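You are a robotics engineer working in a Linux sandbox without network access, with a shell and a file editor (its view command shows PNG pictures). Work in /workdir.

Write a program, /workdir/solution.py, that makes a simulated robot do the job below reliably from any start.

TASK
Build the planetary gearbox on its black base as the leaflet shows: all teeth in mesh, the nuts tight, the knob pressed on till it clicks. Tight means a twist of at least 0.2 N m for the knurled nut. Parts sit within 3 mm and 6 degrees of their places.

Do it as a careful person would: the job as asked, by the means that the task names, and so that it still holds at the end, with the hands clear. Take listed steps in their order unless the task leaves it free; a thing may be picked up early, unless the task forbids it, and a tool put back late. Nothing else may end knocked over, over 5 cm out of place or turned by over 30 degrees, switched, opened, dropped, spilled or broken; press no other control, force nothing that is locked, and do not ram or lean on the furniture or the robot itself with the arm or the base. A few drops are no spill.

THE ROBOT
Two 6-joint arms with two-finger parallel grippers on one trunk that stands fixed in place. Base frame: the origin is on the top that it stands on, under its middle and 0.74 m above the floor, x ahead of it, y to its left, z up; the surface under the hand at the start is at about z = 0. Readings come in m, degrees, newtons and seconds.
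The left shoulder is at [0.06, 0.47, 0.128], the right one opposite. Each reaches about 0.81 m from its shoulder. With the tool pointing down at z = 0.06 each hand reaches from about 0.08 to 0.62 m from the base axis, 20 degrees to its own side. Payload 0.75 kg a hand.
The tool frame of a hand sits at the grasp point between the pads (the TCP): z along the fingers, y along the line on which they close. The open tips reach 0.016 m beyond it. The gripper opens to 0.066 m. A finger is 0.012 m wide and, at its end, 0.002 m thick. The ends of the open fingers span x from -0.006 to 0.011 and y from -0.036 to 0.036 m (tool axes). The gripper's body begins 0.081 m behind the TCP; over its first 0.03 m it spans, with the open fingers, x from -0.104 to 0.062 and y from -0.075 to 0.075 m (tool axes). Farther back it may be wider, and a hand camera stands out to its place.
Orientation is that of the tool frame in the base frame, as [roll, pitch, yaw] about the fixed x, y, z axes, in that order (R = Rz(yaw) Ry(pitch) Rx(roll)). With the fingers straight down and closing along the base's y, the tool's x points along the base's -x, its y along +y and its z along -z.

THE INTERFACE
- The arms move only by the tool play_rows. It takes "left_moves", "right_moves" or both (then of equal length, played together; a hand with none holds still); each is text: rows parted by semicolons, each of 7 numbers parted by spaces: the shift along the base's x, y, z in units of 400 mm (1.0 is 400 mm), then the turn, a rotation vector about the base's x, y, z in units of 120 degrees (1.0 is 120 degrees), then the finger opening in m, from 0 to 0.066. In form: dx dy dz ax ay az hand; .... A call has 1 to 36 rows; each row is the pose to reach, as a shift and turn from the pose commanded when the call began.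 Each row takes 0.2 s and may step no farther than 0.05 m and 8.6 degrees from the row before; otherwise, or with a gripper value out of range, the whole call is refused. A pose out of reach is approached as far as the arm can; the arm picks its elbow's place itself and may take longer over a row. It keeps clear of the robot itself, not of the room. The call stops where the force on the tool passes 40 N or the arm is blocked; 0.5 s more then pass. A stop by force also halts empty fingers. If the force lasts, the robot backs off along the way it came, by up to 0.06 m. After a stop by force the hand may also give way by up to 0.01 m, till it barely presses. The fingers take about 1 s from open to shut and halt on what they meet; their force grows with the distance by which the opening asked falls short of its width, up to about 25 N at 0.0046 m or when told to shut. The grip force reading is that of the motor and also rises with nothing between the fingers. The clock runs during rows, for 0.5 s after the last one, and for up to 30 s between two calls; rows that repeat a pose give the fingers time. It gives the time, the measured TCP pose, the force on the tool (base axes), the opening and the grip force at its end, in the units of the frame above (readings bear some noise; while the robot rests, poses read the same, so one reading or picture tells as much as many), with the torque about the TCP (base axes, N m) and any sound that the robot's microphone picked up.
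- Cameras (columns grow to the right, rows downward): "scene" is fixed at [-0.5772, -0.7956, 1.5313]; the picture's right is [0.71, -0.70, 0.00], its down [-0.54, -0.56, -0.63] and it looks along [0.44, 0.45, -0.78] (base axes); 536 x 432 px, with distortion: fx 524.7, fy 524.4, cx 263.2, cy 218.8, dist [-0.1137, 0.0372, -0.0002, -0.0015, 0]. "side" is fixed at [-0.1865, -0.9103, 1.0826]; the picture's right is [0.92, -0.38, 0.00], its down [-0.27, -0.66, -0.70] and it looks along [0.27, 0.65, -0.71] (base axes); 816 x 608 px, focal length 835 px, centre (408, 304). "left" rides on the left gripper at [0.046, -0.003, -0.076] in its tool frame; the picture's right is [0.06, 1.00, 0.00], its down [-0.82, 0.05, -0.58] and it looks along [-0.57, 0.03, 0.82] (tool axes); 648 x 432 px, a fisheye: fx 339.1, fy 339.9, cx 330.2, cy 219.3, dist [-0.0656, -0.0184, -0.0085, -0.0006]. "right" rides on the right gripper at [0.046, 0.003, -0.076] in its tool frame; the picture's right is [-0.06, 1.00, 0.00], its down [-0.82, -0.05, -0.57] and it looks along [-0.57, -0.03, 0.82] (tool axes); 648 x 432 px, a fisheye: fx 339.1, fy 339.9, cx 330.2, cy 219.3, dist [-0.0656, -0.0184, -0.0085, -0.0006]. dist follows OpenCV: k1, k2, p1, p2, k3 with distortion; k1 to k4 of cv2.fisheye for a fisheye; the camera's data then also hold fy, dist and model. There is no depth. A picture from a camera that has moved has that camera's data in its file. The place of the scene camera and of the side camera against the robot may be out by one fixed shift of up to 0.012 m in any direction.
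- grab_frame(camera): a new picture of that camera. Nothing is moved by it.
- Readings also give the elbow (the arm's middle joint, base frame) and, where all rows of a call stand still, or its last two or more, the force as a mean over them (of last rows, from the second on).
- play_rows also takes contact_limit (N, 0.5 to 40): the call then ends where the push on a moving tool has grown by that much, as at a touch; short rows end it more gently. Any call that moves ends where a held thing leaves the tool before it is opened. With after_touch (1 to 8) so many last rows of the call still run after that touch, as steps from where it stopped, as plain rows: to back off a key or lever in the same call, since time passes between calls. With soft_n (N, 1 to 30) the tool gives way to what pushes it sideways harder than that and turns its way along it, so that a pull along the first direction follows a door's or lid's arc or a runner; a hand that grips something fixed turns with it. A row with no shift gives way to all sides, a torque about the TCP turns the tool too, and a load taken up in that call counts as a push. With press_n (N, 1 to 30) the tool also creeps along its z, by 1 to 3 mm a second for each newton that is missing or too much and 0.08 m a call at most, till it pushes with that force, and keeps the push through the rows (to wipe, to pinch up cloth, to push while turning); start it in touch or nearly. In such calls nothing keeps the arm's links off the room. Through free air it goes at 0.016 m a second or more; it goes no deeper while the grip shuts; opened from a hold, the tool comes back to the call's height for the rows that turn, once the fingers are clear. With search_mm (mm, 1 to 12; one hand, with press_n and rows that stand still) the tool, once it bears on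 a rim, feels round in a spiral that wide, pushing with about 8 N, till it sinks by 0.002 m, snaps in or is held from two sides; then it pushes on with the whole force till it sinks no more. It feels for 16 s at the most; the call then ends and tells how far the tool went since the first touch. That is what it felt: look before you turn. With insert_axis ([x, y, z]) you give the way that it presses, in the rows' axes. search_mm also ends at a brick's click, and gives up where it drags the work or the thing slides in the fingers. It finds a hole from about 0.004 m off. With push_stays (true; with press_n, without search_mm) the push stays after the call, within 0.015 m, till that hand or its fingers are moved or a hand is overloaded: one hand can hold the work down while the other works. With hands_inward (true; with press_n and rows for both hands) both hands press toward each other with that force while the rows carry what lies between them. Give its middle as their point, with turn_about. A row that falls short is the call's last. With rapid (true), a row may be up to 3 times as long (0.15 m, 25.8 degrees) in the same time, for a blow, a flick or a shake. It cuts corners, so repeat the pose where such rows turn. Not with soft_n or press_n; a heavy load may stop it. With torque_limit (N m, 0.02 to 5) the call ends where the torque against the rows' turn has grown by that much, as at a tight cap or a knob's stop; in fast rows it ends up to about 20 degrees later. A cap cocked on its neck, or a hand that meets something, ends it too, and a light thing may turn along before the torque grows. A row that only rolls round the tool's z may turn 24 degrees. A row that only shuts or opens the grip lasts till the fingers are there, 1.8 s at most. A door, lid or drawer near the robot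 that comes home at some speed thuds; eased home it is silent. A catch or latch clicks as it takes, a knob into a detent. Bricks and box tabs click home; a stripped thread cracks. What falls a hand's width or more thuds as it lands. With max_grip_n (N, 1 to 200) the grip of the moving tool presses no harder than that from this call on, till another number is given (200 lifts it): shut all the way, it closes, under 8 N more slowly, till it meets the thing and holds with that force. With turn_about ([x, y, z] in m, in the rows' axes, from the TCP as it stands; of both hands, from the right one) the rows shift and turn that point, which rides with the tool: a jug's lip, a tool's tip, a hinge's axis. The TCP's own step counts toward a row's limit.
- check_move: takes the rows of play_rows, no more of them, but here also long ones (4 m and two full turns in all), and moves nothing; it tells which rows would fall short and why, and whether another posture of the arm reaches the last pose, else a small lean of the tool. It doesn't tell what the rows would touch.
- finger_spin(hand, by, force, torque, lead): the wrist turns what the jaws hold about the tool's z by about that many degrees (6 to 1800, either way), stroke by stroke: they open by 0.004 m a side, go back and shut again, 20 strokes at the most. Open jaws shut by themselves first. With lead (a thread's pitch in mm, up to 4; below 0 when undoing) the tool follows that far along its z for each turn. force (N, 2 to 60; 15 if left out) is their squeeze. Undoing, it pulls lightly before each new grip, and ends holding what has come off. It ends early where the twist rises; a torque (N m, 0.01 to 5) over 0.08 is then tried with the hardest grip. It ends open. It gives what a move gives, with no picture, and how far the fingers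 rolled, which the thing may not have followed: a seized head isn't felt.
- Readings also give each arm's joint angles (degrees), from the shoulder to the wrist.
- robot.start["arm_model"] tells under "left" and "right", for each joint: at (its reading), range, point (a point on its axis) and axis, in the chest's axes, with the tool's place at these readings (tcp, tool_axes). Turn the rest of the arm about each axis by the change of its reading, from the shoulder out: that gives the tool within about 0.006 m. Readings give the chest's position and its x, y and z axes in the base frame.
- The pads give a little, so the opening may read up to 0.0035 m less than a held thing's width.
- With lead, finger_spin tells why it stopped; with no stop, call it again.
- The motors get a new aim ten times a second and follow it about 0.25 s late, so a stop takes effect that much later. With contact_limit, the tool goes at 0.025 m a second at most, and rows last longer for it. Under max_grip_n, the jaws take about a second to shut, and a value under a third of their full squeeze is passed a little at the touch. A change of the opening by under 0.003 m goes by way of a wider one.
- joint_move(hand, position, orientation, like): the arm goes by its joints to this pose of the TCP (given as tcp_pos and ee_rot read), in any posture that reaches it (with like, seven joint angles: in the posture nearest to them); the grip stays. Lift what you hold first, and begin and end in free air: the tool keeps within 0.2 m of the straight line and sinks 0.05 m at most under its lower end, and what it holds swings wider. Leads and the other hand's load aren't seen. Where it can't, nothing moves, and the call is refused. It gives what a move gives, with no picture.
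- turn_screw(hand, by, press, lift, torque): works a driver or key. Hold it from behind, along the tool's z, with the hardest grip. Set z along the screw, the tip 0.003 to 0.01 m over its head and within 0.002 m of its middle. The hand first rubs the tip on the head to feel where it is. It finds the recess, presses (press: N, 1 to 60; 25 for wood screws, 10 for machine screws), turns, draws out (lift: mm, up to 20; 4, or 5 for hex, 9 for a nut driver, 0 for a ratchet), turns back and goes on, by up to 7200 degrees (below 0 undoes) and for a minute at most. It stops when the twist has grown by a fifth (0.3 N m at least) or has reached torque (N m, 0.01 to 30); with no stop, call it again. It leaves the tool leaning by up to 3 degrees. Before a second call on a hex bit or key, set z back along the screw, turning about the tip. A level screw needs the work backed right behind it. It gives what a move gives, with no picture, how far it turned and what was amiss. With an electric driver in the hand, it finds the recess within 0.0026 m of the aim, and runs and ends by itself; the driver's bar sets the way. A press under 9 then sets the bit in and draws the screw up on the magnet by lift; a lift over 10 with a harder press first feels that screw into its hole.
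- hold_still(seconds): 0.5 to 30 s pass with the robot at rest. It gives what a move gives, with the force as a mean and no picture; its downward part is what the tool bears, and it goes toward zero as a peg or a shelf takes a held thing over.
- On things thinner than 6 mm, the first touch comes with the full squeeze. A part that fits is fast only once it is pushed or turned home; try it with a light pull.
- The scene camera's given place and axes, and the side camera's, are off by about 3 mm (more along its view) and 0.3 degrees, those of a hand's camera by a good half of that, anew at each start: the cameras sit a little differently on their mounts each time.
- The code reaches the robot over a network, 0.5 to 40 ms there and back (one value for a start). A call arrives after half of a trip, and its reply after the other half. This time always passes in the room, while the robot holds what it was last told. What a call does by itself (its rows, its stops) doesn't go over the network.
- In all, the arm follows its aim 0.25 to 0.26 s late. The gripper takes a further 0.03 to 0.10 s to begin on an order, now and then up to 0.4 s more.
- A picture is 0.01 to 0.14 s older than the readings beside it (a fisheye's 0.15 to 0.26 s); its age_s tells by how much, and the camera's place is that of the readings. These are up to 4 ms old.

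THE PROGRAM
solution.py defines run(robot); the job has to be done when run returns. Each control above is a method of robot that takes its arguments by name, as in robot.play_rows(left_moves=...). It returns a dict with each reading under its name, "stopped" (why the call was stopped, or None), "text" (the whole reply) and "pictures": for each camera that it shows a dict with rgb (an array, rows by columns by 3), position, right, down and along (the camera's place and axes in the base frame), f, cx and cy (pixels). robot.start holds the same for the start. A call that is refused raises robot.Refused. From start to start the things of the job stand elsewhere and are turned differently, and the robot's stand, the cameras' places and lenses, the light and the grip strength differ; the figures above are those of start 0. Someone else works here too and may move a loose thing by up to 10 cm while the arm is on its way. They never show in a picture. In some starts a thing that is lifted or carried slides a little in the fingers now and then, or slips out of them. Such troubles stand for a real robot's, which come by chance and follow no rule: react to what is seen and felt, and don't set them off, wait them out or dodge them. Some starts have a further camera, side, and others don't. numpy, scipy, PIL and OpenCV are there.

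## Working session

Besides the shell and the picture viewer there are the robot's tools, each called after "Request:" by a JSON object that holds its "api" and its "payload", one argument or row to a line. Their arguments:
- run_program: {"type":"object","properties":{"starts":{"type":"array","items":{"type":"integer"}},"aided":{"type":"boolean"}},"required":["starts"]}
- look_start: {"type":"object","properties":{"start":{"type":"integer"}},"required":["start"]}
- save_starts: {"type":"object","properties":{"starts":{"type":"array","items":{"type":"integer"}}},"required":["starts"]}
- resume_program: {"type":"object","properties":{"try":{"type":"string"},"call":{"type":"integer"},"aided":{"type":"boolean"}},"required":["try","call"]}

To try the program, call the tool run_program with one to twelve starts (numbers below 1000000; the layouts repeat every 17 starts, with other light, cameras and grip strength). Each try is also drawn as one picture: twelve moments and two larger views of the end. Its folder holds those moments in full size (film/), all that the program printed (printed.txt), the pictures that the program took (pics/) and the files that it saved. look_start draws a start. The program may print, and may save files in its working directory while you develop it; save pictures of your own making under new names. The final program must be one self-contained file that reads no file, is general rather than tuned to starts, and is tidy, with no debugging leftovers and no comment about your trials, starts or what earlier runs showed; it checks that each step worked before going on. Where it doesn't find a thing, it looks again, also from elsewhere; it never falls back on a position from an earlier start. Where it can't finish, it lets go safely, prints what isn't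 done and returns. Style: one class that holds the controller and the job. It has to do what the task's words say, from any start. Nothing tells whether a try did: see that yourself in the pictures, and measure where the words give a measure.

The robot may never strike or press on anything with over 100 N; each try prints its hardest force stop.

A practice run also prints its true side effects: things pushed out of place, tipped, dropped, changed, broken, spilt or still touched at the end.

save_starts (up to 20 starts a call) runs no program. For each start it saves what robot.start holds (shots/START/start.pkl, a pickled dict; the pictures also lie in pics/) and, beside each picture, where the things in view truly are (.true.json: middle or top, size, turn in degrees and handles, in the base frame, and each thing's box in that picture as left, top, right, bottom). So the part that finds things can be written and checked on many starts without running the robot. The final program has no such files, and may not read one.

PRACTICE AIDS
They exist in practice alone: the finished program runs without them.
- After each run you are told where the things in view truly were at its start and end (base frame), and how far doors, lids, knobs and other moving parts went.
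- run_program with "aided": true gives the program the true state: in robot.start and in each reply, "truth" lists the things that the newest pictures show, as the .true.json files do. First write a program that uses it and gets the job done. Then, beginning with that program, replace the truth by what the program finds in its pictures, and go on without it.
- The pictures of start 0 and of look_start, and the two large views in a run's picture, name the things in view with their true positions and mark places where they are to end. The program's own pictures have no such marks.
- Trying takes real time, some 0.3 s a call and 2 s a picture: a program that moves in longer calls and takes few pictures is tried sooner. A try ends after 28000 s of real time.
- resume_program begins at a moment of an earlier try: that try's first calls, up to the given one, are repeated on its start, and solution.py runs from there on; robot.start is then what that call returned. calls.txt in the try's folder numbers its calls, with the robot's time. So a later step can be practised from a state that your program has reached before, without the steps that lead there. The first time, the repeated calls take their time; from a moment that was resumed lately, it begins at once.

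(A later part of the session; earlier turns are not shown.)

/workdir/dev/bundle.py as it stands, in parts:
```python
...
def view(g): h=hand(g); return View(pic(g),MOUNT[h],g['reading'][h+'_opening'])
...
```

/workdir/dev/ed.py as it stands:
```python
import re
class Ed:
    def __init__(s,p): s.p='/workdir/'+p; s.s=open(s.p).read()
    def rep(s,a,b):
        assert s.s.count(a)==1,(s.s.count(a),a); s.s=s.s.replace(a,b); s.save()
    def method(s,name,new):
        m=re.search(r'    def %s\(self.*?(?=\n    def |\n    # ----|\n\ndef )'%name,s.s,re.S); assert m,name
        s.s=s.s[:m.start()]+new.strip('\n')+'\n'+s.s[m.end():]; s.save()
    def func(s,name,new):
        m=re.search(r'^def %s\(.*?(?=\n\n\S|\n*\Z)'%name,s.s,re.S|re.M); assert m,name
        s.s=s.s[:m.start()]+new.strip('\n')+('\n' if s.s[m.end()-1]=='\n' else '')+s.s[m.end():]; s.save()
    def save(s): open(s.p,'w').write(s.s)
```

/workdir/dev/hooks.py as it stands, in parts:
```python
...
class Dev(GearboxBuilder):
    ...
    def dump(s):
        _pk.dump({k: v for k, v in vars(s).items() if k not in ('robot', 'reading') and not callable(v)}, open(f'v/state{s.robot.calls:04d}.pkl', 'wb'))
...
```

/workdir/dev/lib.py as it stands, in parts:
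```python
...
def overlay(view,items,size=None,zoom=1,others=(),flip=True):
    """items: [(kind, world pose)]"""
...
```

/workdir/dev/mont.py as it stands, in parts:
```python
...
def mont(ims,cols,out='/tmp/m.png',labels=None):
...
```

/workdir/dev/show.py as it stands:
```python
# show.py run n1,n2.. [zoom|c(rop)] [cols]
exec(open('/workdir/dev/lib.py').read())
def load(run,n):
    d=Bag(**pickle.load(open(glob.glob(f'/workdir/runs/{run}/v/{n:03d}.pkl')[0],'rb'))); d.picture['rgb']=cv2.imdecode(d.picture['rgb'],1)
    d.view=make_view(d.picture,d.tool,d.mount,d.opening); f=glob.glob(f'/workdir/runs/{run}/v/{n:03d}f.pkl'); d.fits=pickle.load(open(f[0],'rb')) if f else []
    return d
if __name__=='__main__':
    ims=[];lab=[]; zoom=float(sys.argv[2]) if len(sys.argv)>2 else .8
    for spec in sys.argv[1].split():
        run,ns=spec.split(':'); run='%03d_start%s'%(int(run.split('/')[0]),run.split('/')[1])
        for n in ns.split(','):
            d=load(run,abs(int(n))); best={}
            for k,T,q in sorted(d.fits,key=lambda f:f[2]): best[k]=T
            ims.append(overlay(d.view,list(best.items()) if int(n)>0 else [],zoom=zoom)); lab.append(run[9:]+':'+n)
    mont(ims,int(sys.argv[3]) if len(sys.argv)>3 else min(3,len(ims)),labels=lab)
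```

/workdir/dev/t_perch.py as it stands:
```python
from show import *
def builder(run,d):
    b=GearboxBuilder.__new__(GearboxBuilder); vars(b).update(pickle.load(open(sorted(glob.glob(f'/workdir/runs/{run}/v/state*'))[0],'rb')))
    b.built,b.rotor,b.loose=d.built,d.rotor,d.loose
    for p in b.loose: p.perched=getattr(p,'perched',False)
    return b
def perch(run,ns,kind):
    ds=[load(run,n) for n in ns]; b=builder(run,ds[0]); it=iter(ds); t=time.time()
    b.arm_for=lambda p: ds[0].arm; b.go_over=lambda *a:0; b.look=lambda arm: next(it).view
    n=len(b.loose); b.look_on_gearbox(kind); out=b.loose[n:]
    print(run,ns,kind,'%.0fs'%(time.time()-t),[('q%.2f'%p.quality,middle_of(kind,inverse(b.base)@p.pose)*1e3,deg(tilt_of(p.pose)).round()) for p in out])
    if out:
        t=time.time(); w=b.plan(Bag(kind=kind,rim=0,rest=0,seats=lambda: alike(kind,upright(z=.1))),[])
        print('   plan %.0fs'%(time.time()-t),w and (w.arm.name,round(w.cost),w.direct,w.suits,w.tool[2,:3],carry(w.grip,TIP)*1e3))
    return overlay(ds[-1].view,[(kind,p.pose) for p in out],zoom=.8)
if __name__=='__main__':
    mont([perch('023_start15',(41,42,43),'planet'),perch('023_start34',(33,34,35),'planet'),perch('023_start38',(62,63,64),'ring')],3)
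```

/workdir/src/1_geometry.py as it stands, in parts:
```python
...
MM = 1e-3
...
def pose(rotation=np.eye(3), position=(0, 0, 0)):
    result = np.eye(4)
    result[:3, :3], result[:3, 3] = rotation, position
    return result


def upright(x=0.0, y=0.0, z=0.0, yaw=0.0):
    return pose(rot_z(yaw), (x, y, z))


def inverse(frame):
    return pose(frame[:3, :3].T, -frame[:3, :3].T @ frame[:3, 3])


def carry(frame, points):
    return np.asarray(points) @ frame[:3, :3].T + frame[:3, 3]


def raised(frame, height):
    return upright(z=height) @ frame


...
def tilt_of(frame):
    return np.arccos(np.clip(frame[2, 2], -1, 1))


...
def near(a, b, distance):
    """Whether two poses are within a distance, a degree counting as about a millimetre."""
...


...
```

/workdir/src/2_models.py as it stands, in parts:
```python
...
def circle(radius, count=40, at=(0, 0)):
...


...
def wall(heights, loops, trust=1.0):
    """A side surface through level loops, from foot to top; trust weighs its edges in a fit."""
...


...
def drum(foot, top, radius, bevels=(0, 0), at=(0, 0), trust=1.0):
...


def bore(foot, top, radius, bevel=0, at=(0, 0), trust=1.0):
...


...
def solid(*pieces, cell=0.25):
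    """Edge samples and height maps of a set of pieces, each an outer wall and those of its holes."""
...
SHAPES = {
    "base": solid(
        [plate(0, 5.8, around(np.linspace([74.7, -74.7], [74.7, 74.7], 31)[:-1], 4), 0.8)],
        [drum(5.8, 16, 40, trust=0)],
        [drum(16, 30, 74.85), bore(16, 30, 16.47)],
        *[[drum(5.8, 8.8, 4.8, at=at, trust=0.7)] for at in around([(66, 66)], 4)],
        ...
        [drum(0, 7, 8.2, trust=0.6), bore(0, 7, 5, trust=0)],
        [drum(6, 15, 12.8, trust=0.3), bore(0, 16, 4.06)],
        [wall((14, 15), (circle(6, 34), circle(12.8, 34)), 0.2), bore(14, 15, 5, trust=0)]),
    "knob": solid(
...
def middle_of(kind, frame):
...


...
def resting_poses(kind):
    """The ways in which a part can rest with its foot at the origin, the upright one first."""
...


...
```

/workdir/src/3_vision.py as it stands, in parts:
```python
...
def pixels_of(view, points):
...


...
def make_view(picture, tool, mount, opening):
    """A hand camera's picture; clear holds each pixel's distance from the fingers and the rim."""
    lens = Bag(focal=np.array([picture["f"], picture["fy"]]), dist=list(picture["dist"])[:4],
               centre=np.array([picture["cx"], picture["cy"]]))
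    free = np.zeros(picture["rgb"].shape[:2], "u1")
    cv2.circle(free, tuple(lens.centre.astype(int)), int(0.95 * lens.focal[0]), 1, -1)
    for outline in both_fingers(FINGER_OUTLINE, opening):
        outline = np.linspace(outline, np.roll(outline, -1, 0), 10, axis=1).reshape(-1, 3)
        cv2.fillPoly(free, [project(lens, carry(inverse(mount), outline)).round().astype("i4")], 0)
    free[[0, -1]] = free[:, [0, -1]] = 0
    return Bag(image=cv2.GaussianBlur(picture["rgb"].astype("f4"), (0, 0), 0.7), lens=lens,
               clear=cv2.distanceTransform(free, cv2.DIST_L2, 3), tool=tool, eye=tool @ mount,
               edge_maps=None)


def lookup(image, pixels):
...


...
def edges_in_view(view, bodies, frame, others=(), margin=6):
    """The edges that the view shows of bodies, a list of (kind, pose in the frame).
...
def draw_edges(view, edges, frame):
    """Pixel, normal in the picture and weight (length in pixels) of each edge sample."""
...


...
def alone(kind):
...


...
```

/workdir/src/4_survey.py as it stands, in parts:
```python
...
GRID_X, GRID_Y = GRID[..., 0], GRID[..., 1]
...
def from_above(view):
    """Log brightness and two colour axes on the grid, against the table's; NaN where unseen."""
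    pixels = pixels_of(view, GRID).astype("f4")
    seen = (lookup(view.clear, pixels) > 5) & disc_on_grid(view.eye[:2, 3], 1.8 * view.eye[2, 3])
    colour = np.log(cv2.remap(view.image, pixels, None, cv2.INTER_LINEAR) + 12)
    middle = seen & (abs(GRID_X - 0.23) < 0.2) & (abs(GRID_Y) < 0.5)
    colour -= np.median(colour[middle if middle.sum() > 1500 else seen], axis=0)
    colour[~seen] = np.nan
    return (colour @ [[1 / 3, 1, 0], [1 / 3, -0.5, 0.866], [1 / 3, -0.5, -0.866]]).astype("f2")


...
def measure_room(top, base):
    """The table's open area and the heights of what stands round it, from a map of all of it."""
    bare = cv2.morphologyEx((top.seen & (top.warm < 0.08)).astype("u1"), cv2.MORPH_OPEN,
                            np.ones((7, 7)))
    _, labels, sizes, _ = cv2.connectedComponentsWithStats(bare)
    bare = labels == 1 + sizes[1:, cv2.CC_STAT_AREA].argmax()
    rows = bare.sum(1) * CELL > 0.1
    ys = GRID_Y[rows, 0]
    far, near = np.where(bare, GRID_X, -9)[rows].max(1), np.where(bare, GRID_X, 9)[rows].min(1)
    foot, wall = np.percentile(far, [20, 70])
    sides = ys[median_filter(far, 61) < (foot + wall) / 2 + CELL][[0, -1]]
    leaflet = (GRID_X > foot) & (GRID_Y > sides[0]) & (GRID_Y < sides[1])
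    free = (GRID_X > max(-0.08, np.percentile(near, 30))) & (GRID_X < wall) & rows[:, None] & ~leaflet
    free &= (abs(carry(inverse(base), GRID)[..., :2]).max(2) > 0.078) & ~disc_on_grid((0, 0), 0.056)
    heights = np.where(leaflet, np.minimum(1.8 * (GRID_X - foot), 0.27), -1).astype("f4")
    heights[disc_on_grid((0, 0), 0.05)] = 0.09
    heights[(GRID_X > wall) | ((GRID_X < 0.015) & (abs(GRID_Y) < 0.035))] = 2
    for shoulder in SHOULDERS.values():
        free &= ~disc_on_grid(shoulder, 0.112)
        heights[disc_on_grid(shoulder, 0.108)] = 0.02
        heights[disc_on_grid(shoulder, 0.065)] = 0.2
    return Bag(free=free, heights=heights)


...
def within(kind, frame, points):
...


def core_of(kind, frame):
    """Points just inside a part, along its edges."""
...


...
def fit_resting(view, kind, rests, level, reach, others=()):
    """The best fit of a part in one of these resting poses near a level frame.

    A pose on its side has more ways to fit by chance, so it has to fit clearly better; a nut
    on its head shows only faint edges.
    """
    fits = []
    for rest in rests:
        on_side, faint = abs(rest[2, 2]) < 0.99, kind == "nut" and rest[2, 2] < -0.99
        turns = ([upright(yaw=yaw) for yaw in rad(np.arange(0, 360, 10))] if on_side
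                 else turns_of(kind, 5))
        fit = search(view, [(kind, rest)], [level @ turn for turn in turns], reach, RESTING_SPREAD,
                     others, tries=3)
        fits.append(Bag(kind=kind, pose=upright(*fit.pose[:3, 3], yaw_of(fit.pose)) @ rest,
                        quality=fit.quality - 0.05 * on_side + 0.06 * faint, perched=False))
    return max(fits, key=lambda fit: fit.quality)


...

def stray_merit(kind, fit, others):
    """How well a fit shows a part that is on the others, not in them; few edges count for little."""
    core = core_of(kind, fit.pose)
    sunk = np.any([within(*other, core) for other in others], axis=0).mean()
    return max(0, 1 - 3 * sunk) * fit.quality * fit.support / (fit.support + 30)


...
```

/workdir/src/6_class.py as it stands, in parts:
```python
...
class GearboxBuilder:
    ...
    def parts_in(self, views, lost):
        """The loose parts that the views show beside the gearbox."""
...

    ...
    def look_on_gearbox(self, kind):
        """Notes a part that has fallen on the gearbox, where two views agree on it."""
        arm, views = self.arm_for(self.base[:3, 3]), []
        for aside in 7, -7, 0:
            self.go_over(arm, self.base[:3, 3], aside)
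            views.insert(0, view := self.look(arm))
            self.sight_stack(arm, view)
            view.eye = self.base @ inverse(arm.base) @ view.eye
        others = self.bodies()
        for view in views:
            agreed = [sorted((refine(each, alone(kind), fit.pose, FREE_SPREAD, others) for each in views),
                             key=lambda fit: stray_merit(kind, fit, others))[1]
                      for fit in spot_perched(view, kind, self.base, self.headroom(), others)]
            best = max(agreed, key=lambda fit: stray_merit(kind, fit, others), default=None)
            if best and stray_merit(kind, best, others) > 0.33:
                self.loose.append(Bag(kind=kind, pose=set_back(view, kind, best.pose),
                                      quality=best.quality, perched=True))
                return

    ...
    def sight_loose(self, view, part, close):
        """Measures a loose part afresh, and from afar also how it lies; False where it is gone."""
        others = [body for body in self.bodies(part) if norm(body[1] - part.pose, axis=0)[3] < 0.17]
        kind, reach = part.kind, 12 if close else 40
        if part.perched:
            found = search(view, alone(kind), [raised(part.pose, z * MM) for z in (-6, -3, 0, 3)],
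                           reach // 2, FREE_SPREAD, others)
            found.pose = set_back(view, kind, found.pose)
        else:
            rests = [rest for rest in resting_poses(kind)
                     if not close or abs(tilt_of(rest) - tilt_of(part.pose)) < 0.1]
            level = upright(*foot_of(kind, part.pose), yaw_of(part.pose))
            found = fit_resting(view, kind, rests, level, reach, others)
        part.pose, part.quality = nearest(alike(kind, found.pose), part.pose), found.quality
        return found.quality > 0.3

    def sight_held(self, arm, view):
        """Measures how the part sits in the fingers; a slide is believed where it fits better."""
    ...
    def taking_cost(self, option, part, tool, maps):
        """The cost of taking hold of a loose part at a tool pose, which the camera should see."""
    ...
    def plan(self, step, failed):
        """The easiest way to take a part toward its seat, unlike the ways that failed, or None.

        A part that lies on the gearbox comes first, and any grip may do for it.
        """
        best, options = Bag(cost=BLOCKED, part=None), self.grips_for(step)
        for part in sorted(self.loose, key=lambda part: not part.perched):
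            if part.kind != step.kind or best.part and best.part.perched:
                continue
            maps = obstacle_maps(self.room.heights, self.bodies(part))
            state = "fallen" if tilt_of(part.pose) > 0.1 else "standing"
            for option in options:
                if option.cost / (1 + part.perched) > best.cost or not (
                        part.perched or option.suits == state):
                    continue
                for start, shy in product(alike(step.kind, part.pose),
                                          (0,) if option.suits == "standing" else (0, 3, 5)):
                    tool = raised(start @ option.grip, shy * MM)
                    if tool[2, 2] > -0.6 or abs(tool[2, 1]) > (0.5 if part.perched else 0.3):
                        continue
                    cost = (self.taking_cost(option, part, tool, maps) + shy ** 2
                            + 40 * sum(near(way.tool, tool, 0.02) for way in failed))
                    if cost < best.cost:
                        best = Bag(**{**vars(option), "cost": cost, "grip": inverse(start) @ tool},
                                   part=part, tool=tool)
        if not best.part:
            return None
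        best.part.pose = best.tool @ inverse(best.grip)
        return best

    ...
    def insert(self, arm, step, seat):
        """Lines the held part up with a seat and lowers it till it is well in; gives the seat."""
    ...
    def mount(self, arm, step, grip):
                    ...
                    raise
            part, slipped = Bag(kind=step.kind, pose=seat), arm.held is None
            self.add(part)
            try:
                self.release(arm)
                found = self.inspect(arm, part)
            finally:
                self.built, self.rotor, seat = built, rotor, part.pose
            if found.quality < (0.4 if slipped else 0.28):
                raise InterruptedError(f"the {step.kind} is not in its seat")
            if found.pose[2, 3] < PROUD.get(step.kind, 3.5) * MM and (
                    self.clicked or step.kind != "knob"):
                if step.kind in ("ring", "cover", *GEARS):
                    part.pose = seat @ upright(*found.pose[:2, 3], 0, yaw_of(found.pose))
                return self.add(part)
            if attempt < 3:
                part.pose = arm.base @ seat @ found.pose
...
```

View /tmp/m.png

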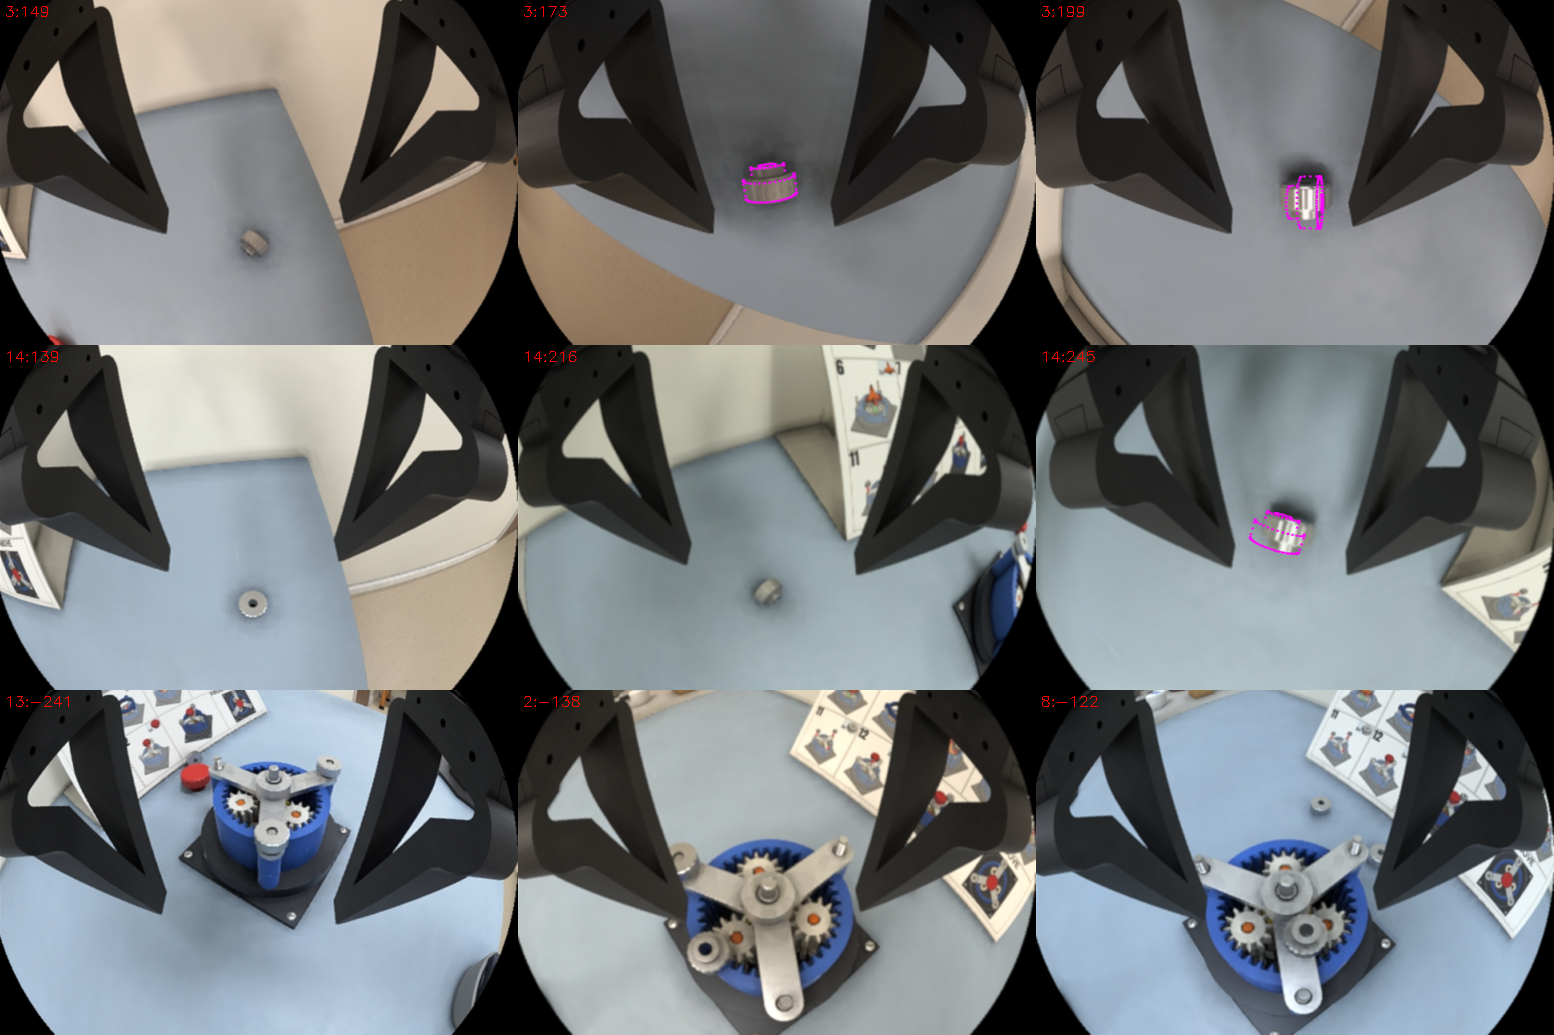

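```bash
cd /workdir/dev && cat > mk_nuts.py <<'E'
from show import *
out=[]
for run in sorted(glob.glob('/workdir/runs/02[3-6]_*')):
    run=run.split('/')[-1]
    for f in sorted(glob.glob(f'/workdir/runs/{run}/v/[0-9][0-9][0-9].pkl')):
        d=pickle.load(open(f,'rb')); eye=d['tool']@d['mount']
        for t in d['truth'] or []:
            if 'nut' in t['name'] and t['centre'][2]<.016:
                c=np.array(t['centre']); p=carry(inverse(eye),c); dist=norm(p)
                if dist<.42 and p[2]/dist>.75 and not (d['held'] and dist<.12): out.append((run,int(f[-7:-4]),c,t['tilt'],dist))
print(len(out)); pickle.dump(out,open('/tmp/nutviews.pkl','wb'))
from collections import Counter
print(Counter((round(o[3],-1),'close' if o[4]<.1 else 'mid' if o[4]<.17 else 'over' if o[4]<.28 else 'far') for o in out))
E
time python mk_nuts.py; cd ..; grep -h "=inspect" runs/02[0-3]_*/dev.txt | sed -E 's/.*q([0-9.]+).*\[(.*) (.*) (.*)\]r.*/\4/' | sort -n | awk '{a[NR]=$1} END{print a[1],a[2],a[3],a[5],a[10],a[int(NR/2)],a[NR-10],a[NR]}'
```

```text
3325
Counter({(0, 'over'): 1597, (0, 'far'): 1385, (0, 'mid'): 127, (0, 'close'): 37, (180, 'over'): 34, (180, 'far'): 33, (180, 'mid'): 26, (90, 'far'): 24, (50, 'over'): 18, (90, 'mid'): 16, (180, 'close'): 13, (90, 'over'): 10, (50, 'mid'): 2, (90, 'close'): 2, (50, 'far'): 1})
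-2.4 -2.1 -2.1 -1.9 -1.7 0.8 7.5 20.2
real	0m8.510s
user	0m1.800s
sys	0m0.635s
```

```bash
cd /workdir/dev && cat > t_chroma.py <<'E'
from show import *
from multiprocessing import Pool
import random
L=pickle.load(open('/tmp/nutviews.pkl','rb')); random.seed(1); random.shuffle(L)
def cls(o): return (int(round(o[3],-1)),'close' if o[4]<.1 else 'mid' if o[4]<.17 else 'over' if o[4]<.28 else 'far')
G={}
for o in L:
    if cls(o)[1]!='far' and len(G.setdefault(cls(o),[]))<(16 if cls(o)[0] in(0,90) else 10): G[cls(o)].append(o)
GAINS=eval(sys.argv[1])
def job(o):
    run,n,c,tilt,dist=o; d=load(run,n); v=d.view; im=v.image; res=[]
    if lookup(v.clear,pixels_of(v,c))<10: return None
    for g in GAINS:
        grey=im.mean(2,keepdims=True); v.image=grey+g*(im-grey); v.edge_maps=None
        res.append([fit_resting(v,'nut',[r],upright(*c[:2]),40).quality for r in resting_poses('nut')])
    return res
if __name__=='__main__':
    P=Pool(2)
    for k in sorted(G):
        R=np.array([r for r in P.map(job,G[k]) if r]); i=[0,50,90,180].index(k[0])
        if not len(R): continue
        print(k,len(R),*['| g%s q %.2f/%.2f m %.2f/%.2f ok%d'%(g,R[:,j,i].min(),np.median(R[:,j,i]),(m:=R[:,j,i]-np.delete(R[:,j],i,1).max(1)).min(),np.median(m),(m>0).sum()) for j,g in enumerate(GAINS)],flush=True)
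E
time python t_chroma.py "[1,2.5,4,6]"
```

```text
(0, 'close') 16 | g1 q 0.20/0.39 m -0.04/0.13 ok14 | g2.5 q 0.22/0.41 m -0.02/0.14 ok14 | g4 q 0.23/0.44 m -0.03/0.16 ok14 | g6 q 0.25/0.46 m -0.03/0.17 ok14
(0, 'mid') 13 | g1 q 0.33/0.53 m -0.00/0.21 ok12 | g2.5 q 0.34/0.56 m 0.01/0.21 ok13 | g4 q 0.34/0.56 m 0.01/0.20 ok13 | g6 q 0.36/0.58 m 0.02/0.21 ok13
(0, 'over') 10 | g1 q 0.24/0.37 m -0.22/0.11 ok8 | g2.5 q 0.21/0.39 m -0.09/0.13 ok9 | g4 q 0.22/0.41 m -0.08/0.15 ok9 | g6 q 0.26/0.43 m -0.06/0.15 ok9
(50, 'mid') 2 | g1 q 0.52/0.53 m 0.23/0.25 ok2 | g2.5 q 0.53/0.54 m 0.23/0.26 ok2 | g4 q 0.54/0.55 m 0.25/0.27 ok2 | g6 q 0.55/0.57 m 0.25/0.28 ok2
(50, 'over') 8 | g1 q 0.32/0.34 m -0.05/0.06 ok7 | g2.5 q 0.33/0.35 m -0.07/0.07 ok7 | g4 q 0.35/0.37 m -0.06/0.07 ok7 | g6 q 0.34/0.39 m -0.09/0.08 ok7
(90, 'close') 2 | g1 q 0.33/0.39 m 0.05/0.15 ok2 | g2.5 q 0.32/0.40 m 0.04/0.16 ok2 | g4 q 0.35/0.43 m 0.07/0.18 ok2 | g6 q 0.36/0.44 m 0.07/0.19 ok2
(90, 'mid') 16 | g1 q 0.22/0.34 m -0.07/0.07 ok12 | g2.5 q 0.23/0.36 m -0.05/0.10 ok13 | g4 q 0.25/0.38 m -0.05/0.12 ok13 | g6 q 0.26/0.41 m -0.05/0.13 ok14
(90, 'over') 10 | g1 q 0.10/0.25 m -0.12/-0.03 ok4 | g2.5 q 0.10/0.27 m -0.22/-0.00 ok5 | g4 q 0.20/0.28 m -0.13/0.04 ok7 | g6 q 0.20/0.31 m -0.13/0.04 ok9
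(180, 'close') 10 | g1 q 0.46/0.52 m 0.09/0.21 ok10 | g2.5 q 0.46/0.52 m 0.09/0.20 ok10 | g4 q 0.48/0.53 m 0.09/0.20 ok10 | g6 q 0.51/0.54 m 0.11/0.20 ok10
(180, 'mid') 10 | g1 q 0.47/0.54 m 0.05/0.12 ok10 | g2.5 q 0.47/0.55 m 0.06/0.13 ok10 | g4 q 0.47/0.57 m 0.07/0.13 ok10 | g6 q 0.46/0.58 m 0.06/0.13 ok10
(180, 'over') 10 | g1 q 0.45/0.53 m 0.09/0.19 ok10 | g2.5 q 0.47/0.57 m 0.06/0.15 ok10 | g4 q 0.48/0.60 m 0.04/0.13 ok10 | g6 q 0.48/0.59 m -0.01/0.09 ok9
real	0m40.573s
user	1m11.223s
sys	0m0.657s
```

```bash
cd /workdir/dev && cat > t_side.py <<'E'
from show import *
L=pickle.load(open('/tmp/nutviews.pkl','rb'))
S=[o for o in L if 80<o[3]<100 and o[4]<.17][:18:2]+[('026_start8',155,np.array([.323,-.158,.008]),0,0),('026_start14',276,np.array([.028,.268,.008]),0,0),('026_start2',104,np.array([.323,-.151,.008]),0,0)]
ims=[]
for run,n,c,tilt,dist in S:
    v=load(run,n).view; im=v.image; grey=im.mean(2,keepdims=True); v.image=grey+5*(im-grey)
    f=fit_resting(v,'nut',[resting_poses('nut')[2 if tilt else 0]],upright(*c[:2]),40)
    a=overlay(v,[('nut',f.pose)],250); v.image=im*1.4
    e=edges_in_view(v,alone('nut'),f.pose); u=draw_edges(v,e,f.pose)[0]; cc=(u.max(0)+u.min(0))/2; z=250/(np.ptp(u,axis=0).max()*1.15+16); o=cc-125/z
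    b=cv2.warpAffine(np.clip(v.image[:,:,::-1],0,255).astype('u1'),np.c_[np.eye(2)*z,-o*z],(250,250),flags=cv2.INTER_CUBIC)[::-1,::-1].copy()
    ims+=[b,a]; print(run,n,round(f.quality,2))
mont(ims,6)
E
python t_side.py
```

```text
026_start13 224 0.36
026_start13 226 0.58
026_start14 245 0.27
026_start14 271 0.4
026_start3 173 0.34
026_start3 199 0.25
026_start3 201 0.36
026_start3 274 0.33
026_start3 300 0.45
026_start8 155 0.37
026_start14 276 0.42
026_start2 104 0.33
```

View /tmp/m.png

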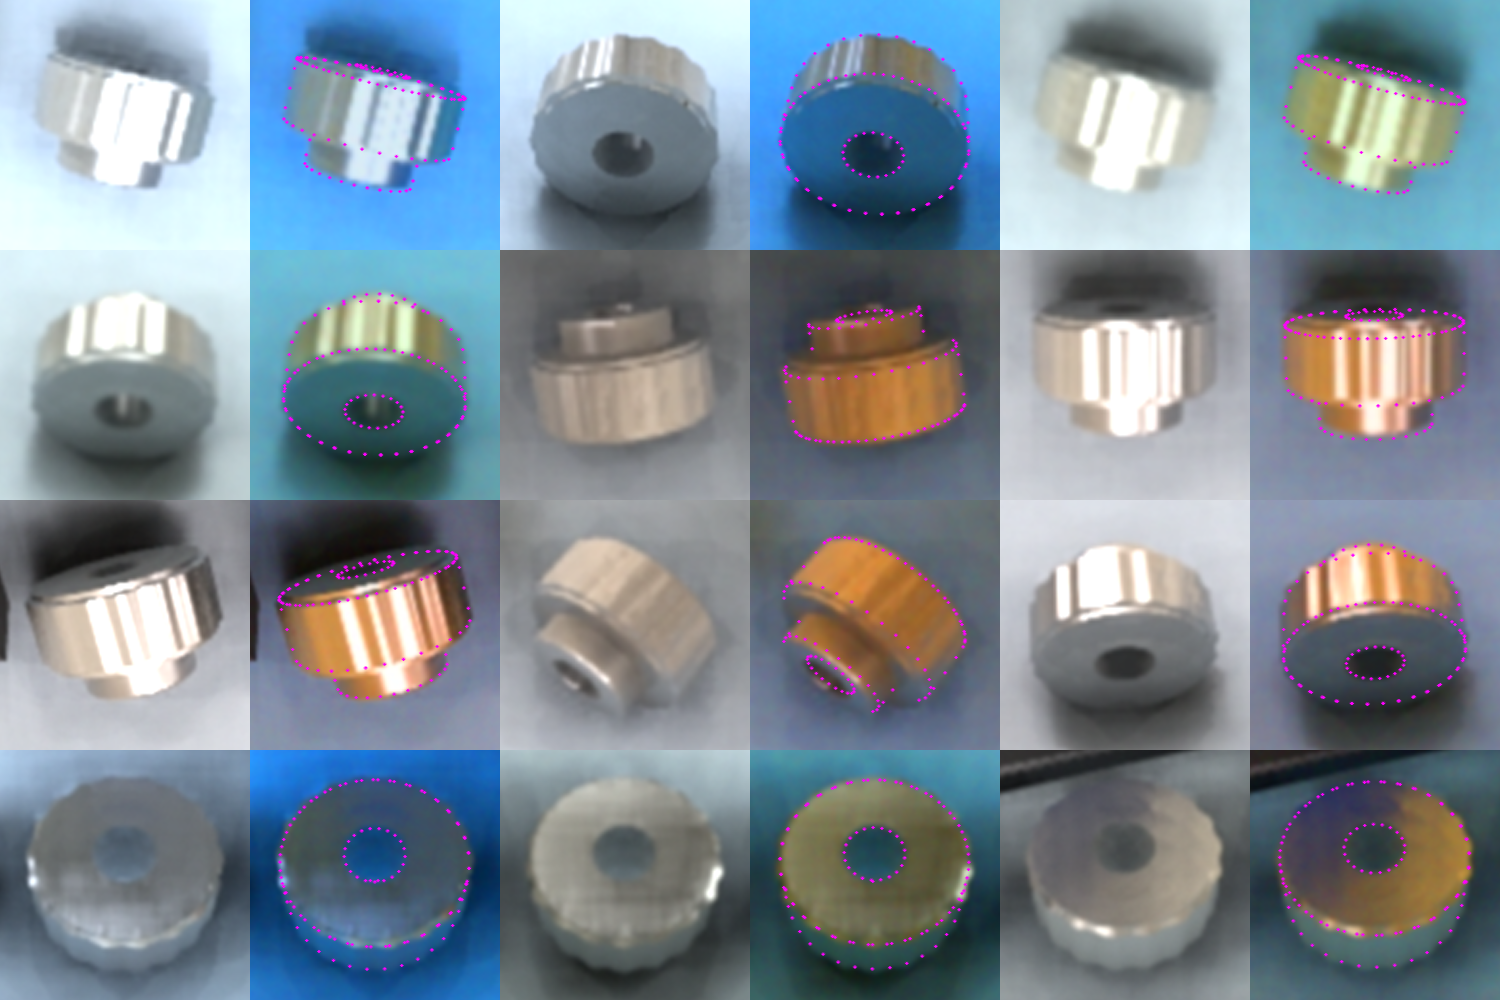

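```bash
cd /workdir/dev && cat > t_chroma2.py <<'E'
from show import *
from multiprocessing import Pool
import random
L=pickle.load(open('/tmp/nutviews.pkl','rb')); random.seed(1); random.shuffle(L)
def cls(o): return (int(round(o[3],-1)),'near' if o[4]<.17 else 'over' if o[4]<.28 else 'far')
G={}
for o in L:
    if cls(o)[1]!='far' and len(G.setdefault(cls(o),[]))<(18 if cls(o)[0] in(0,90) else 8):
        v=load(o[0],o[1]).view
        if lookup(v.clear,pixels_of(v,o[2]))>20: G[cls(o)].append((v,o[2]))
def nutm(rb=8.2,tb=.6,z0=6,z1=15,R=12.8,td=.3,tt=.2,th=1,**k):
    return solid([drum(0, 7, rb, trust=tb), bore(0, 7, 5, trust=0)],[drum(z0, z1, R, trust=td), bore(0, 16, 4.06,trust=th)],[wall((14, z1), (circle(6, 34), circle(R, 34)), tt), bore(14, 15, 5, trust=0)])
def job(p):
    SHAPES['nut']=nutm(**p); s=str(p).ljust(44); rests=resting_poses('nut')
    for k in sorted(G):
        R=[]
        for v,c in G[k]:
            im=v.image; grey=im.mean(2,keepdims=True); w=Bag(**vars(v)); w.image=grey+p.get('g',5)*(im-grey)
            R.append([fit_resting(w,'nut',[r],upright(*c[:2]),40 if k[1]=='near' else 24).quality for r in rests])
        R=np.array(R); i=[0,50,90,180].index(k[0]); m=R[:,i]-np.delete(R,i,1).max(1)
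        s+='|%d%s q%02.0f/%02.0f m%+03.0f/%+03.0f'%(k[0],k[1][0],*100*np.percentile(R[:,i],[10,50]),*100*np.percentile(m,[10,50]))
    return s
if __name__=='__main__':
    for s in Pool(2).imap(job,eval(sys.argv[1])): print(s,flush=True)
E
time python t_chroma2.py "[dict(g=1),{},dict(g=8),dict(td=.6),dict(td=1,tb=1,tt=0),dict(z1=15.5),dict(z0=6.5),dict(z0=6.5,z1=15.5,td=.6),dict(R=13),dict(R=12.6),dict(rb=8),dict(tt=0,td=.6)]"
```

```text
{'g': 1}                                    |0n q29/47 m+07/+15|0o q34/45 m+06/+13|50n q53/53 m+24/+25|50o q32/34 m+05/+07|90n q26/35 m-05/+08|90o q17/25 m-10/-03|180n q47/54 m+08/+12|180o q48/59 m+11/+18
{}                                          |0n q33/53 m+10/+20|0o q41/47 m+10/+20|50n q54/56 m+25/+27|50o q37/38 m+06/+08|90n q28/39 m-02/+13|90o q23/30 m+00/+03|180n q52/56 m+10/+13|180o q50/61 m+05/+09
{'g': 8}                                    |0n q36/55 m+11/+22|0o q43/51 m+05/+21|50n q57/59 m+29/+30|50o q39/40 m+06/+09|90n q31/42 m+02/+13|90o q29/32 m+00/+05|180n q55/58 m+12/+14|180o q50/56 m+00/+05
{'td': 0.6}                                 |0n q39/54 m+12/+24|0o q44/52 m+04/+17|50n q53/56 m+20/+25|50o q34/36 m+06/+06|90n q28/38 m-00/+14|90o q26/29 m-02/+01|180n q52/56 m+11/+16|180o q56/64 m+03/+06
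{'td': 1, 'tb': 1, 'tt': 0}                 |0n q39/54 m+12/+22|0o q44/53 m+02/+14|50n q53/56 m+16/+22|50o q36/37 m+05/+06|90n q31/40 m+01/+12|90o q26/30 m-03/+00|180n q55/57 m+08/+16|180o q60/68 m+04/+07
{'z1': 15.5}                                |0n q40/52 m+13/+20|0o q42/48 m+11/+19|50n q51/54 m+21/+25|50o q35/38 m+05/+07|90n q31/39 m-01/+14|90o q28/34 m+03/+08|180n q51/57 m+09/+15|180o q51/61 m+05/+11
{'z0': 6.5}                                 |0n q33/52 m+09/+19|0o q40/48 m+08/+19|50n q54/56 m+25/+27|50o q34/36 m+05/+07|90n q30/37 m+01/+09|90o q24/30 m+01/+04|180n q52/56 m+10/+12|180o q51/61 m+05/+13
{'z0': 6.5, 'z1': 15.5, 'td': 0.6}          |0n q41/53 m+13/+24|0o q45/52 m+05/+17|50n q51/54 m+18/+24|50o q28/34 m-01/+04|90n q29/38 m+00/+13|90o q28/33 m-01/+02|180n q50/55 m+09/+14|180o q57/64 m+03/+07
{'R': 13}                                   |0n q45/59 m+18/+27|0o q42/51 m+11/+22|50n q51/52 m+20/+23|50o q38/39 m+07/+09|90n q30/41 m-00/+14|90o q23/31 m-01/+04|180n q57/62 m+17/+18|180o q52/63 m+07/+13
{'R': 12.6}                                 |0n q32/42 m+06/+09|0o q36/44 m+05/+16|50n q56/57 m+26/+29|50o q35/37 m+05/+06|90n q29/33 m-01/+09|90o q25/31 m+00/+04|180n q47/52 m+07/+12|180o q48/57 m+02/+10
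{'rb': 8}                                   |0n q33/53 m+10/+21|0o q41/48 m+04/+21|50n q55/57 m+25/+29|50o q37/38 m+07/+09|90n q29/39 m+01/+14|90o q23/31 m+00/+04|180n q52/56 m+12/+14|180o q52/61 m+05/+11
{'tt': 0, 'td': 0.6}                        |0n q34/54 m+11/+24|0o q42/49 m+04/+15|50n q52/55 m+24/+27|50o q36/37 m+07/+08|90n q26/37 m-01/+11|90o q25/29 m-01/+02|180n q53/56 m+11/+13|180o q56/64 m+06/+10
real	1m27.164s
user	2m47.031s
sys	0m3.893s
```

```bash
cd /workdir/dev && time python t_chroma2.py "[dict(R=13,z1=15.5,g=1),dict(R=13,z1=15.5,g=7),dict(R=13.1,z1=15.3,g=7),dict(R=13,z1=15.5,g=7,tt=.4,td=.4),dict(R=13,z1=15.9,g=7),dict(R=13,z1=15.5,g=7,rb=8)]"
```

```text
{'R': 13, 'z1': 15.5, 'g': 1}               |0n q34/47 m+09/+16|0o q34/42 m+06/+14|50n q46/47 m+17/+18|50o q31/33 m+03/+05|90n q29/38 m-02/+12|90o q20/26 m-09/+00|180n q52/57 m+15/+18|180o q47/59 m+16/+19
{'R': 13, 'z1': 15.5, 'g': 7}               |0n q47/56 m+17/+24|0o q46/52 m+06/+20|50n q51/52 m+20/+21|50o q37/40 m+07/+08|90n q33/44 m+03/+15|90o q31/38 m+05/+11|180n q59/63 m+18/+20|180o q51/59 m+05/+12
{'R': 13.1, 'z1': 15.3, 'g': 7}             |0n q51/59 m+20/+28|0o q45/53 m+03/+21|50n q48/50 m+15/+19|50o q37/40 m+06/+08|90n q33/42 m+03/+16|90o q30/36 m+04/+08|180n q59/64 m+18/+21|180o q51/59 m+06/+15
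{'R': 13, 'z1': 15.5, 'g': 7, 'tt': 0.4, 'td': 0.4}|0n q50/59 m+17/+28|0o q49/57 m+07/+22|50n q50/53 m+15/+22|50o q33/37 m+04/+07|90n q35/45 m+04/+16|90o q33/40 m+04/+08|180n q57/63 m+20/+27|180o q54/60 m+02/+08
{'R': 13, 'z1': 15.9, 'g': 7}               |0n q43/50 m+11/+16|0o q44/51 m+08/+19|50n q46/48 m+16/+19|50o q40/41 m+08/+10|90n q33/41 m+02/+14|90o q35/42 m+08/+14|180n q58/63 m+17/+21|180o q50/59 m+06/+14
{'R': 13, 'z1': 15.5, 'g': 7, 'rb': 8}      |0n q47/56 m+18/+25|0o q46/52 m+05/+21|50n q50/52 m+17/+21|50o q38/40 m+06/+09|90n q35/44 m+04/+15|90o q32/39 m+05/+11|180n q55/62 m+17/+20|180o q52/60 m+06/+14
real	0m50.374s
user	1m35.679s
sys	0m2.049s
```

```bash
cd /workdir && cat > /tmp/e.py <<'E'
import sys; sys.path.insert(0,'dev')
from ed import Ed
m=Ed('src/2_models.py')
m.rep('drum(6, 15, 12.8, trust=0.3)','drum(6, 15.5, 13, trust=0.3)')
m.rep('wall((14, 15), (circle(6, 34), circle(12.8, 34)), 0.2)','wall((14, 15.5), (circle(6, 34), circle(13, 34)), 0.25)')
v=Ed('src/3_vision.py')
v.rep('''               edge_maps=None)
''','''               edge_maps=None, tinted=None)


def tinted(view):
    """The view with its colours strengthened, so that steel stands out from the table."""
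    if view.tinted is None:
        grey = view.image.mean(2, keepdims=True)
        view.tinted = Bag(**{**vars(view), "image": grey + 7 * (view.image - grey), "edge_maps": None})
    return view.tinted
''')
s=Ed('src/4_survey.py')
s.rep('''    fits = []
    for rest in rests:
''','''    view, fits = tinted(view) if kind == "nut" else view, []
    for rest in rests:
''')
s.rep('''    middle = seen & (abs(GRID_X - 0.23) < 0.2) & (abs(GRID_Y) < 0.5)
    colour -= np.median(colour[middle if middle.sum() > 1500 else seen], axis=0)
''','''    outward = np.maximum(abs(GRID_X - 0.23) - 0.2, abs(GRID_Y) - 0.5)
    middle = seen & (outward <= max(0, np.percentile(outward[seen], 15)))
    colour -= np.median(colour[middle], axis=0)
''')
s.func('stray_merit','''def stray_merit(kind, fit, others):
    """How well a fit shows a part that is on the others, not in them; few edges count for little."""
    sunk, borne = (np.any([within(*other, core_of(kind, raised(fit.pose, z))) for other in others],
                          axis=0).mean() for z in (0, -0.012))
    return (borne > 0) * max(0, 1 - 3 * sunk) * fit.quality * fit.support / (fit.support + 30)
''')
c=Ed('src/6_class.py')
c.rep('''        return found.quality > 0.3

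    def sight_held''','''        return found.quality > (0.2 if close else 0.3)

    def sight_held''')
c.rep('''            if found.quality < (0.4 if slipped else 0.28):''','''            if found.quality < (0.4 if slipped else 0.28) or found.pose[2, 3] < -7 * MM:''')
c.rep('''                    cost = (self.taking_cost(option, part, tool, maps) + shy ** 2
                            + 40 * sum(near(way.tool, tool, 0.02) for way in failed))''','''                    cost = self.taking_cost(option, part, tool, maps) + shy ** 2 + sum(
                        40 * near(way.tool, tool, 0.02) + 40 * (way.part is part) for way in failed)''')
E
python /tmp/e.py; cd dev; cat > t_hunt.py <<'E'
from t_perch import *
from multiprocessing import Pool
def f(a):
    run,ns,kind=a; ds=[load(run,n) for n in ns]; b=builder(run,ds[0]); t=time.time()
    T={tuple(t['centre']):t for d in ds for t in d['truth'] if t['centre'][2]<.03}
    out=[]
    for p in b.parts_in([d.view for d in ds],kind):
        c=middle_of(p.kind,p.pose); n=min(T.values(),key=lambda t:norm(c[:2]-t['centre'][:2])); e=norm(c[:2]-n['centre'][:2])
        if p.kind=='nut' or e>.03 and p.kind!='knob': out.append('%s@%.0f q%.2f '%(p.kind,deg(tilt_of(p.pose)),p.quality)+('(%s@%d %.0fmm)'%(n['name'][:9],n['tilt'],e*1e3) if e<.03 else 'FALSE%s'%c[:2]))
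    return '%s %d %.0fs true nuts %d: %s'%(run,ns[0],time.time()-t,sum('nut' in t['name'] for t in T.values()),'; '.join(out))
R=lambda a:range(a,a+20)
C=[('026_start3',[149],'nut'),('026_start14',[139],'nut'),('026_start14',[216],'nut'),('026_start3',[174],'nut'),('026_start3',R(150),'nut'),('026_start3',R(228),'nut'),('026_start3',R(251),'nut'),('026_start14',R(140),'nut'),('026_start14',R(192),'nut'),('026_start14',R(217),'nut'),('026_start13',R(245),'nut'),('026_start13',R(268),'nut'),('026_start13',R(362),'nut')]
if __name__=='__main__':
    for s in Pool(2).imap(f,C): print(s,flush=True)
E
time python t_hunt.py; grep -B1 -A0 "=hunt" ../runs/020_*/dev.txt | head -5; ls ../runs/020_*/v | head -3; ls
```

```text
../runs/020_start3/dev.txt- TRUTH [([0.311, -0.197, 0.008], 50.0, 0), ([0.368, -0.257, 0.008], -35.0, 0), ([0.244, -0.561, 0.012], 69.0, 90)]
../runs/020_start3/dev.txt: =hunt[62] bu co kn mi nu nu nu@50? nu@90? ou pl pl pl pl pl pl ri ri su
--
../runs/020_start3/dev.txt- TRUTH [([0.311, -0.197, 0.008], 50.0, 0), ([0.368, -0.257, 0.008], -35.0, 0), ([0.557, -0.376, 0.008], 34.0, 0)]
../runs/020_start3/dev.txt: =hunt[62] bu co kn mi nu nu nu? nu@50? ou pl pl pl pl pl pl ri ri su
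../runs/020_start3/v:
001.pkl
001f.pkl
brief.sh
bundle.py
bundle2.py
cases.py
crop.py
dims.py
drops.sh
drops2.sh
e2.py
e3.py
e4.py
e5.py
e6.py
e7.py
e8.py
ed.py
explib.py
held.py
homes.py
hooks.py
kin.py
lens.py
lib.py
mk_held.py
mk_nuts.py
mont.py
nuts.py
settles.py
show.py
slides.py
t_chroma.py
t_chroma2.py
t_dims.py
t_drop.py
t_empty.py
t_fallen.py
t_flip.py
t_flip2.py
t_held.py
t_held2.py
t_held3.py
t_hunt.py
t_knob.py
t_loose.py
t_mask.py
t_nutdist.py
t_nutmodel.py
t_pen.py
t_pen2.py
t_perch.py
t_pins.py
t_plan.py
t_ring.py
t_side.py
t_spot.py
t_true.py
tr.py
util.py
vis.py
x_drop.py
x_home.py
x_nut.py
x_reach.py
x_roll.py
x_topple.pymultiprocessing.pool.RemoteTraceback: 
"""
Traceback (most recent call last):
  File "/workdir/dev/t_hunt.py", line 5, in f
    T={tuple(t['centre']):t for d in ds for t in d['truth'] if t['centre'][2]<.03}
                                                 ~^^^^^^^^^
TypeError: 'types.SimpleNamespace' object is not subscriptable
"""

The above exception was the direct cause of the following exception:

Traceback (most recent call last):
  File "/workdir/dev/t_hunt.py", line 14, in <module>
    for s in Pool(2).imap(f,C): print(s,flush=True)
             ~~~~~~~~~~~~^^^^^
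TypeError: 'types.SimpleNamespace' object is not subscriptable

real	0m0.696s
user	0m0.817s
sys	0m0.079s
```

```bash
cd /workdir/dev; sed -i "s/d\['truth'\]/d.truth/" t_hunt.py; time python t_hunt.py
```

```text
026_start3 149 0s true nuts 1: nut@90 q0.42 (knurled n@90 1mm)
026_start14 139 0s true nuts 2: nut@0 q0.63 (knurled n@0 11mm)
026_start14 216 1s true nuts 1: nut@90 q0.33 (knurled n@90 8mm); nut@50 q0.30 FALSE[0.64 0.6 ]
026_start3 174 0s true nuts 1: nut@90 q0.39 (knurled n@90 1mm)
026_start3 150 2s true nuts 1: nut@90 q0.44 (knurled n@90 7mm)
026_start3 228 2s true nuts 1: nut@90 q0.42 (knurled n@90 6mm)
026_start3 251 2s true nuts 1: nut@180 q0.47 (knurled n@90 8mm); nut@180 q0.35 FALSE[ 0.67 -0.22]
026_start14 140 6s true nuts 2: nut@0 q0.56 (knurled n@0 10mm); nut@0 q0.49 (knurled n@0 9mm); nut@50 q0.32 FALSE[ 0.66 -0.58]; nut@90 q0.32 FALSE[-0.03 -0.49]
026_start14 192 6s true nuts 1: nut@0 q0.47 (knurled n@180 4mm); nut@90 q0.36 FALSE[-0.03 -0.51]; nut@50 q0.34 FALSE[ 0.65 -0.58]
026_start14 217 5s true nuts 1: nut@50 q0.38 FALSE[ 0.21 -0.57]; nut@90 q0.37 (knurled n@90 8mm); nut@90 q0.34 FALSE[-0.03 -0.52]; nut@50 q0.34 FALSE[ 0.66 -0.58]
026_start13 245 5s true nuts 1: nut@50 q0.35 FALSE[0.68 0.06]; nut@50 q0.33 FALSE[ 0.7  -0.62]
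026_start13 268 3s true nuts 1: nut@90 q0.34 FALSE[ 0.65 -0.4 ]
026_start13 362 6s true nuts 1: nut@50 q0.39 FALSE[ 0.24 -0.62]; nut@50 q0.39 FALSE[ 0.17 -0.62]
real	0m23.314s
user	0m40.912s
sys	0m0.751s
```

```bash
cd /workdir && cat > /tmp/e.py <<'E'
import sys; sys.path.insert(0,'dev')
from ed import Ed
s=Ed('src/4_survey.py')
s.rep('''    free = (GRID_X > max(-0.08, np.percentile(near, 30))) & (GRID_X < wall) & rows[:, None] & ~leaflet
''','''    free = (GRID_X > max(-0.08, np.percentile(near, 30))) & (GRID_X < wall - 0.04) & ~leaflet
    free &= (GRID_Y > ys[0] + 0.04) & (GRID_Y < ys[-1] - 0.04)
''')
E
python /tmp/e.py; cd dev; cat t_spot.py | head -30; grep -h -B3 "=hunt" ../runs/020_*/dev.txt ../runs/023_*/dev.txt ../runs/025_*/dev.txt| grep -o "#[0-9]*" | head; ls ../runs/020_start*/v | grep -c "^[0-9]*.pkl"; python - <<'E'
from show import *
for f in sorted(glob.glob('/workdir/runs/02[0356]_*')):
    g=sorted(glob.glob(f+'/v/state*'))
    if g:
        r=pickle.load(open(g[0],'rb'))['room']; print(f[-10:],GRID_X[r.free].min().round(3),GRID_X[r.free].max().round(3),GRID_Y[r.free].min().round(3),GRID_Y[r.free].max().round(3),end=' | ')
E
```

```text
exec(open('/workdir/dev/lib.py').read())
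ALL,_=pickle.load(open('/tmp/cal.pkl','rb')); RES={}
for n in map(int,sys.argv[1:]):
    S=oldshots(f'010_start{n}'); E,base,M=ALL[n]; t0=time.time()
    V=[make_view(x.picture,forward(SHOULDERS[x.hand]+E[x.hand][6:],backward(SHOULDERS[x.hand],x.tool)+E[x.hand][:6]),M[x.hand],OPEN) for x in S]
    top=table_map(V); room=measure_room(top,base); t1=time.time(); P=spot_parts(V,top,room); T=truth(n)
    ok=lambda p,k,t:p.kind==k and norm(p.pose[:2,3]-t[:2,3])<.018
    print(n,'%.1f %.1f'%(t1-t0,time.time()-t1),'leaflet cells',((room.heights>0)&(room.heights<1)&(GRID_X>.3)).sum(),'missed',[(k,t[:2,3]) for k,t in T if not any(ok(p,k,t) for p in P)],'extra',[(p.kind,p.pose[:2,3],round(float(p.quality),2)) for p in P if not any(ok(p,k,t) for k,t in T)])
    pickle.dump((base,room,P),open(f'/tmp/scene{n}.pkl','wb'))
#120
#120
#155
#155
#114
#114
#114
#137
#137
#137
257
023_start1 -0.042 0.73 -0.532 0.655 | 23_start15 -0.048 0.722 -0.535 0.655 | 23_start34 -0.188 0.588 -0.635 0.55 | 23_start36 -0.04 0.732 -0.63 0.558 | 23_start38 -0.04 0.73 -0.632 0.558 | 23_start41 -0.048 0.728 -0.628 0.565 | 23_start44 -0.088 0.678 -0.628 0.565 | 023_start6 -0.05 0.728 -0.585 0.602 | 25_start13 -0.04 0.735 -0.632 0.552 | 25_start14 -0.078 0.685 -0.59 0.6 | 025_start2 -0.04 0.735 -0.63 0.562 | 025_start3 -0.045 0.725 -0.632 0.558 | 025_start4 -0.042 0.73 -0.635 0.555 | 025_start5 -0.04 0.735 -0.638 0.552 | 025_start7 -0.048 0.73 -0.628 0.568 | 025_start8 -0.045 0.732 -0.63 0.56 | 26_start13 -0.04 0.735 -0.632 0.552 | 26_start14 -0.078 0.688 -0.59 0.602 | 026_start2 -0.04 0.738 -0.63 0.56 | 026_start3 -0.045 0.725 -0.632 0.558 | 026_start4 -0.042 0.73 -0.635 0.552 | 026_start5 -0.04 0.735 -0.638 0.552 | 026_start7 -0.048 0.73 -0.628 0.568 | 026_start8 -0.045 0.732 -0.63 0.562 | 
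```

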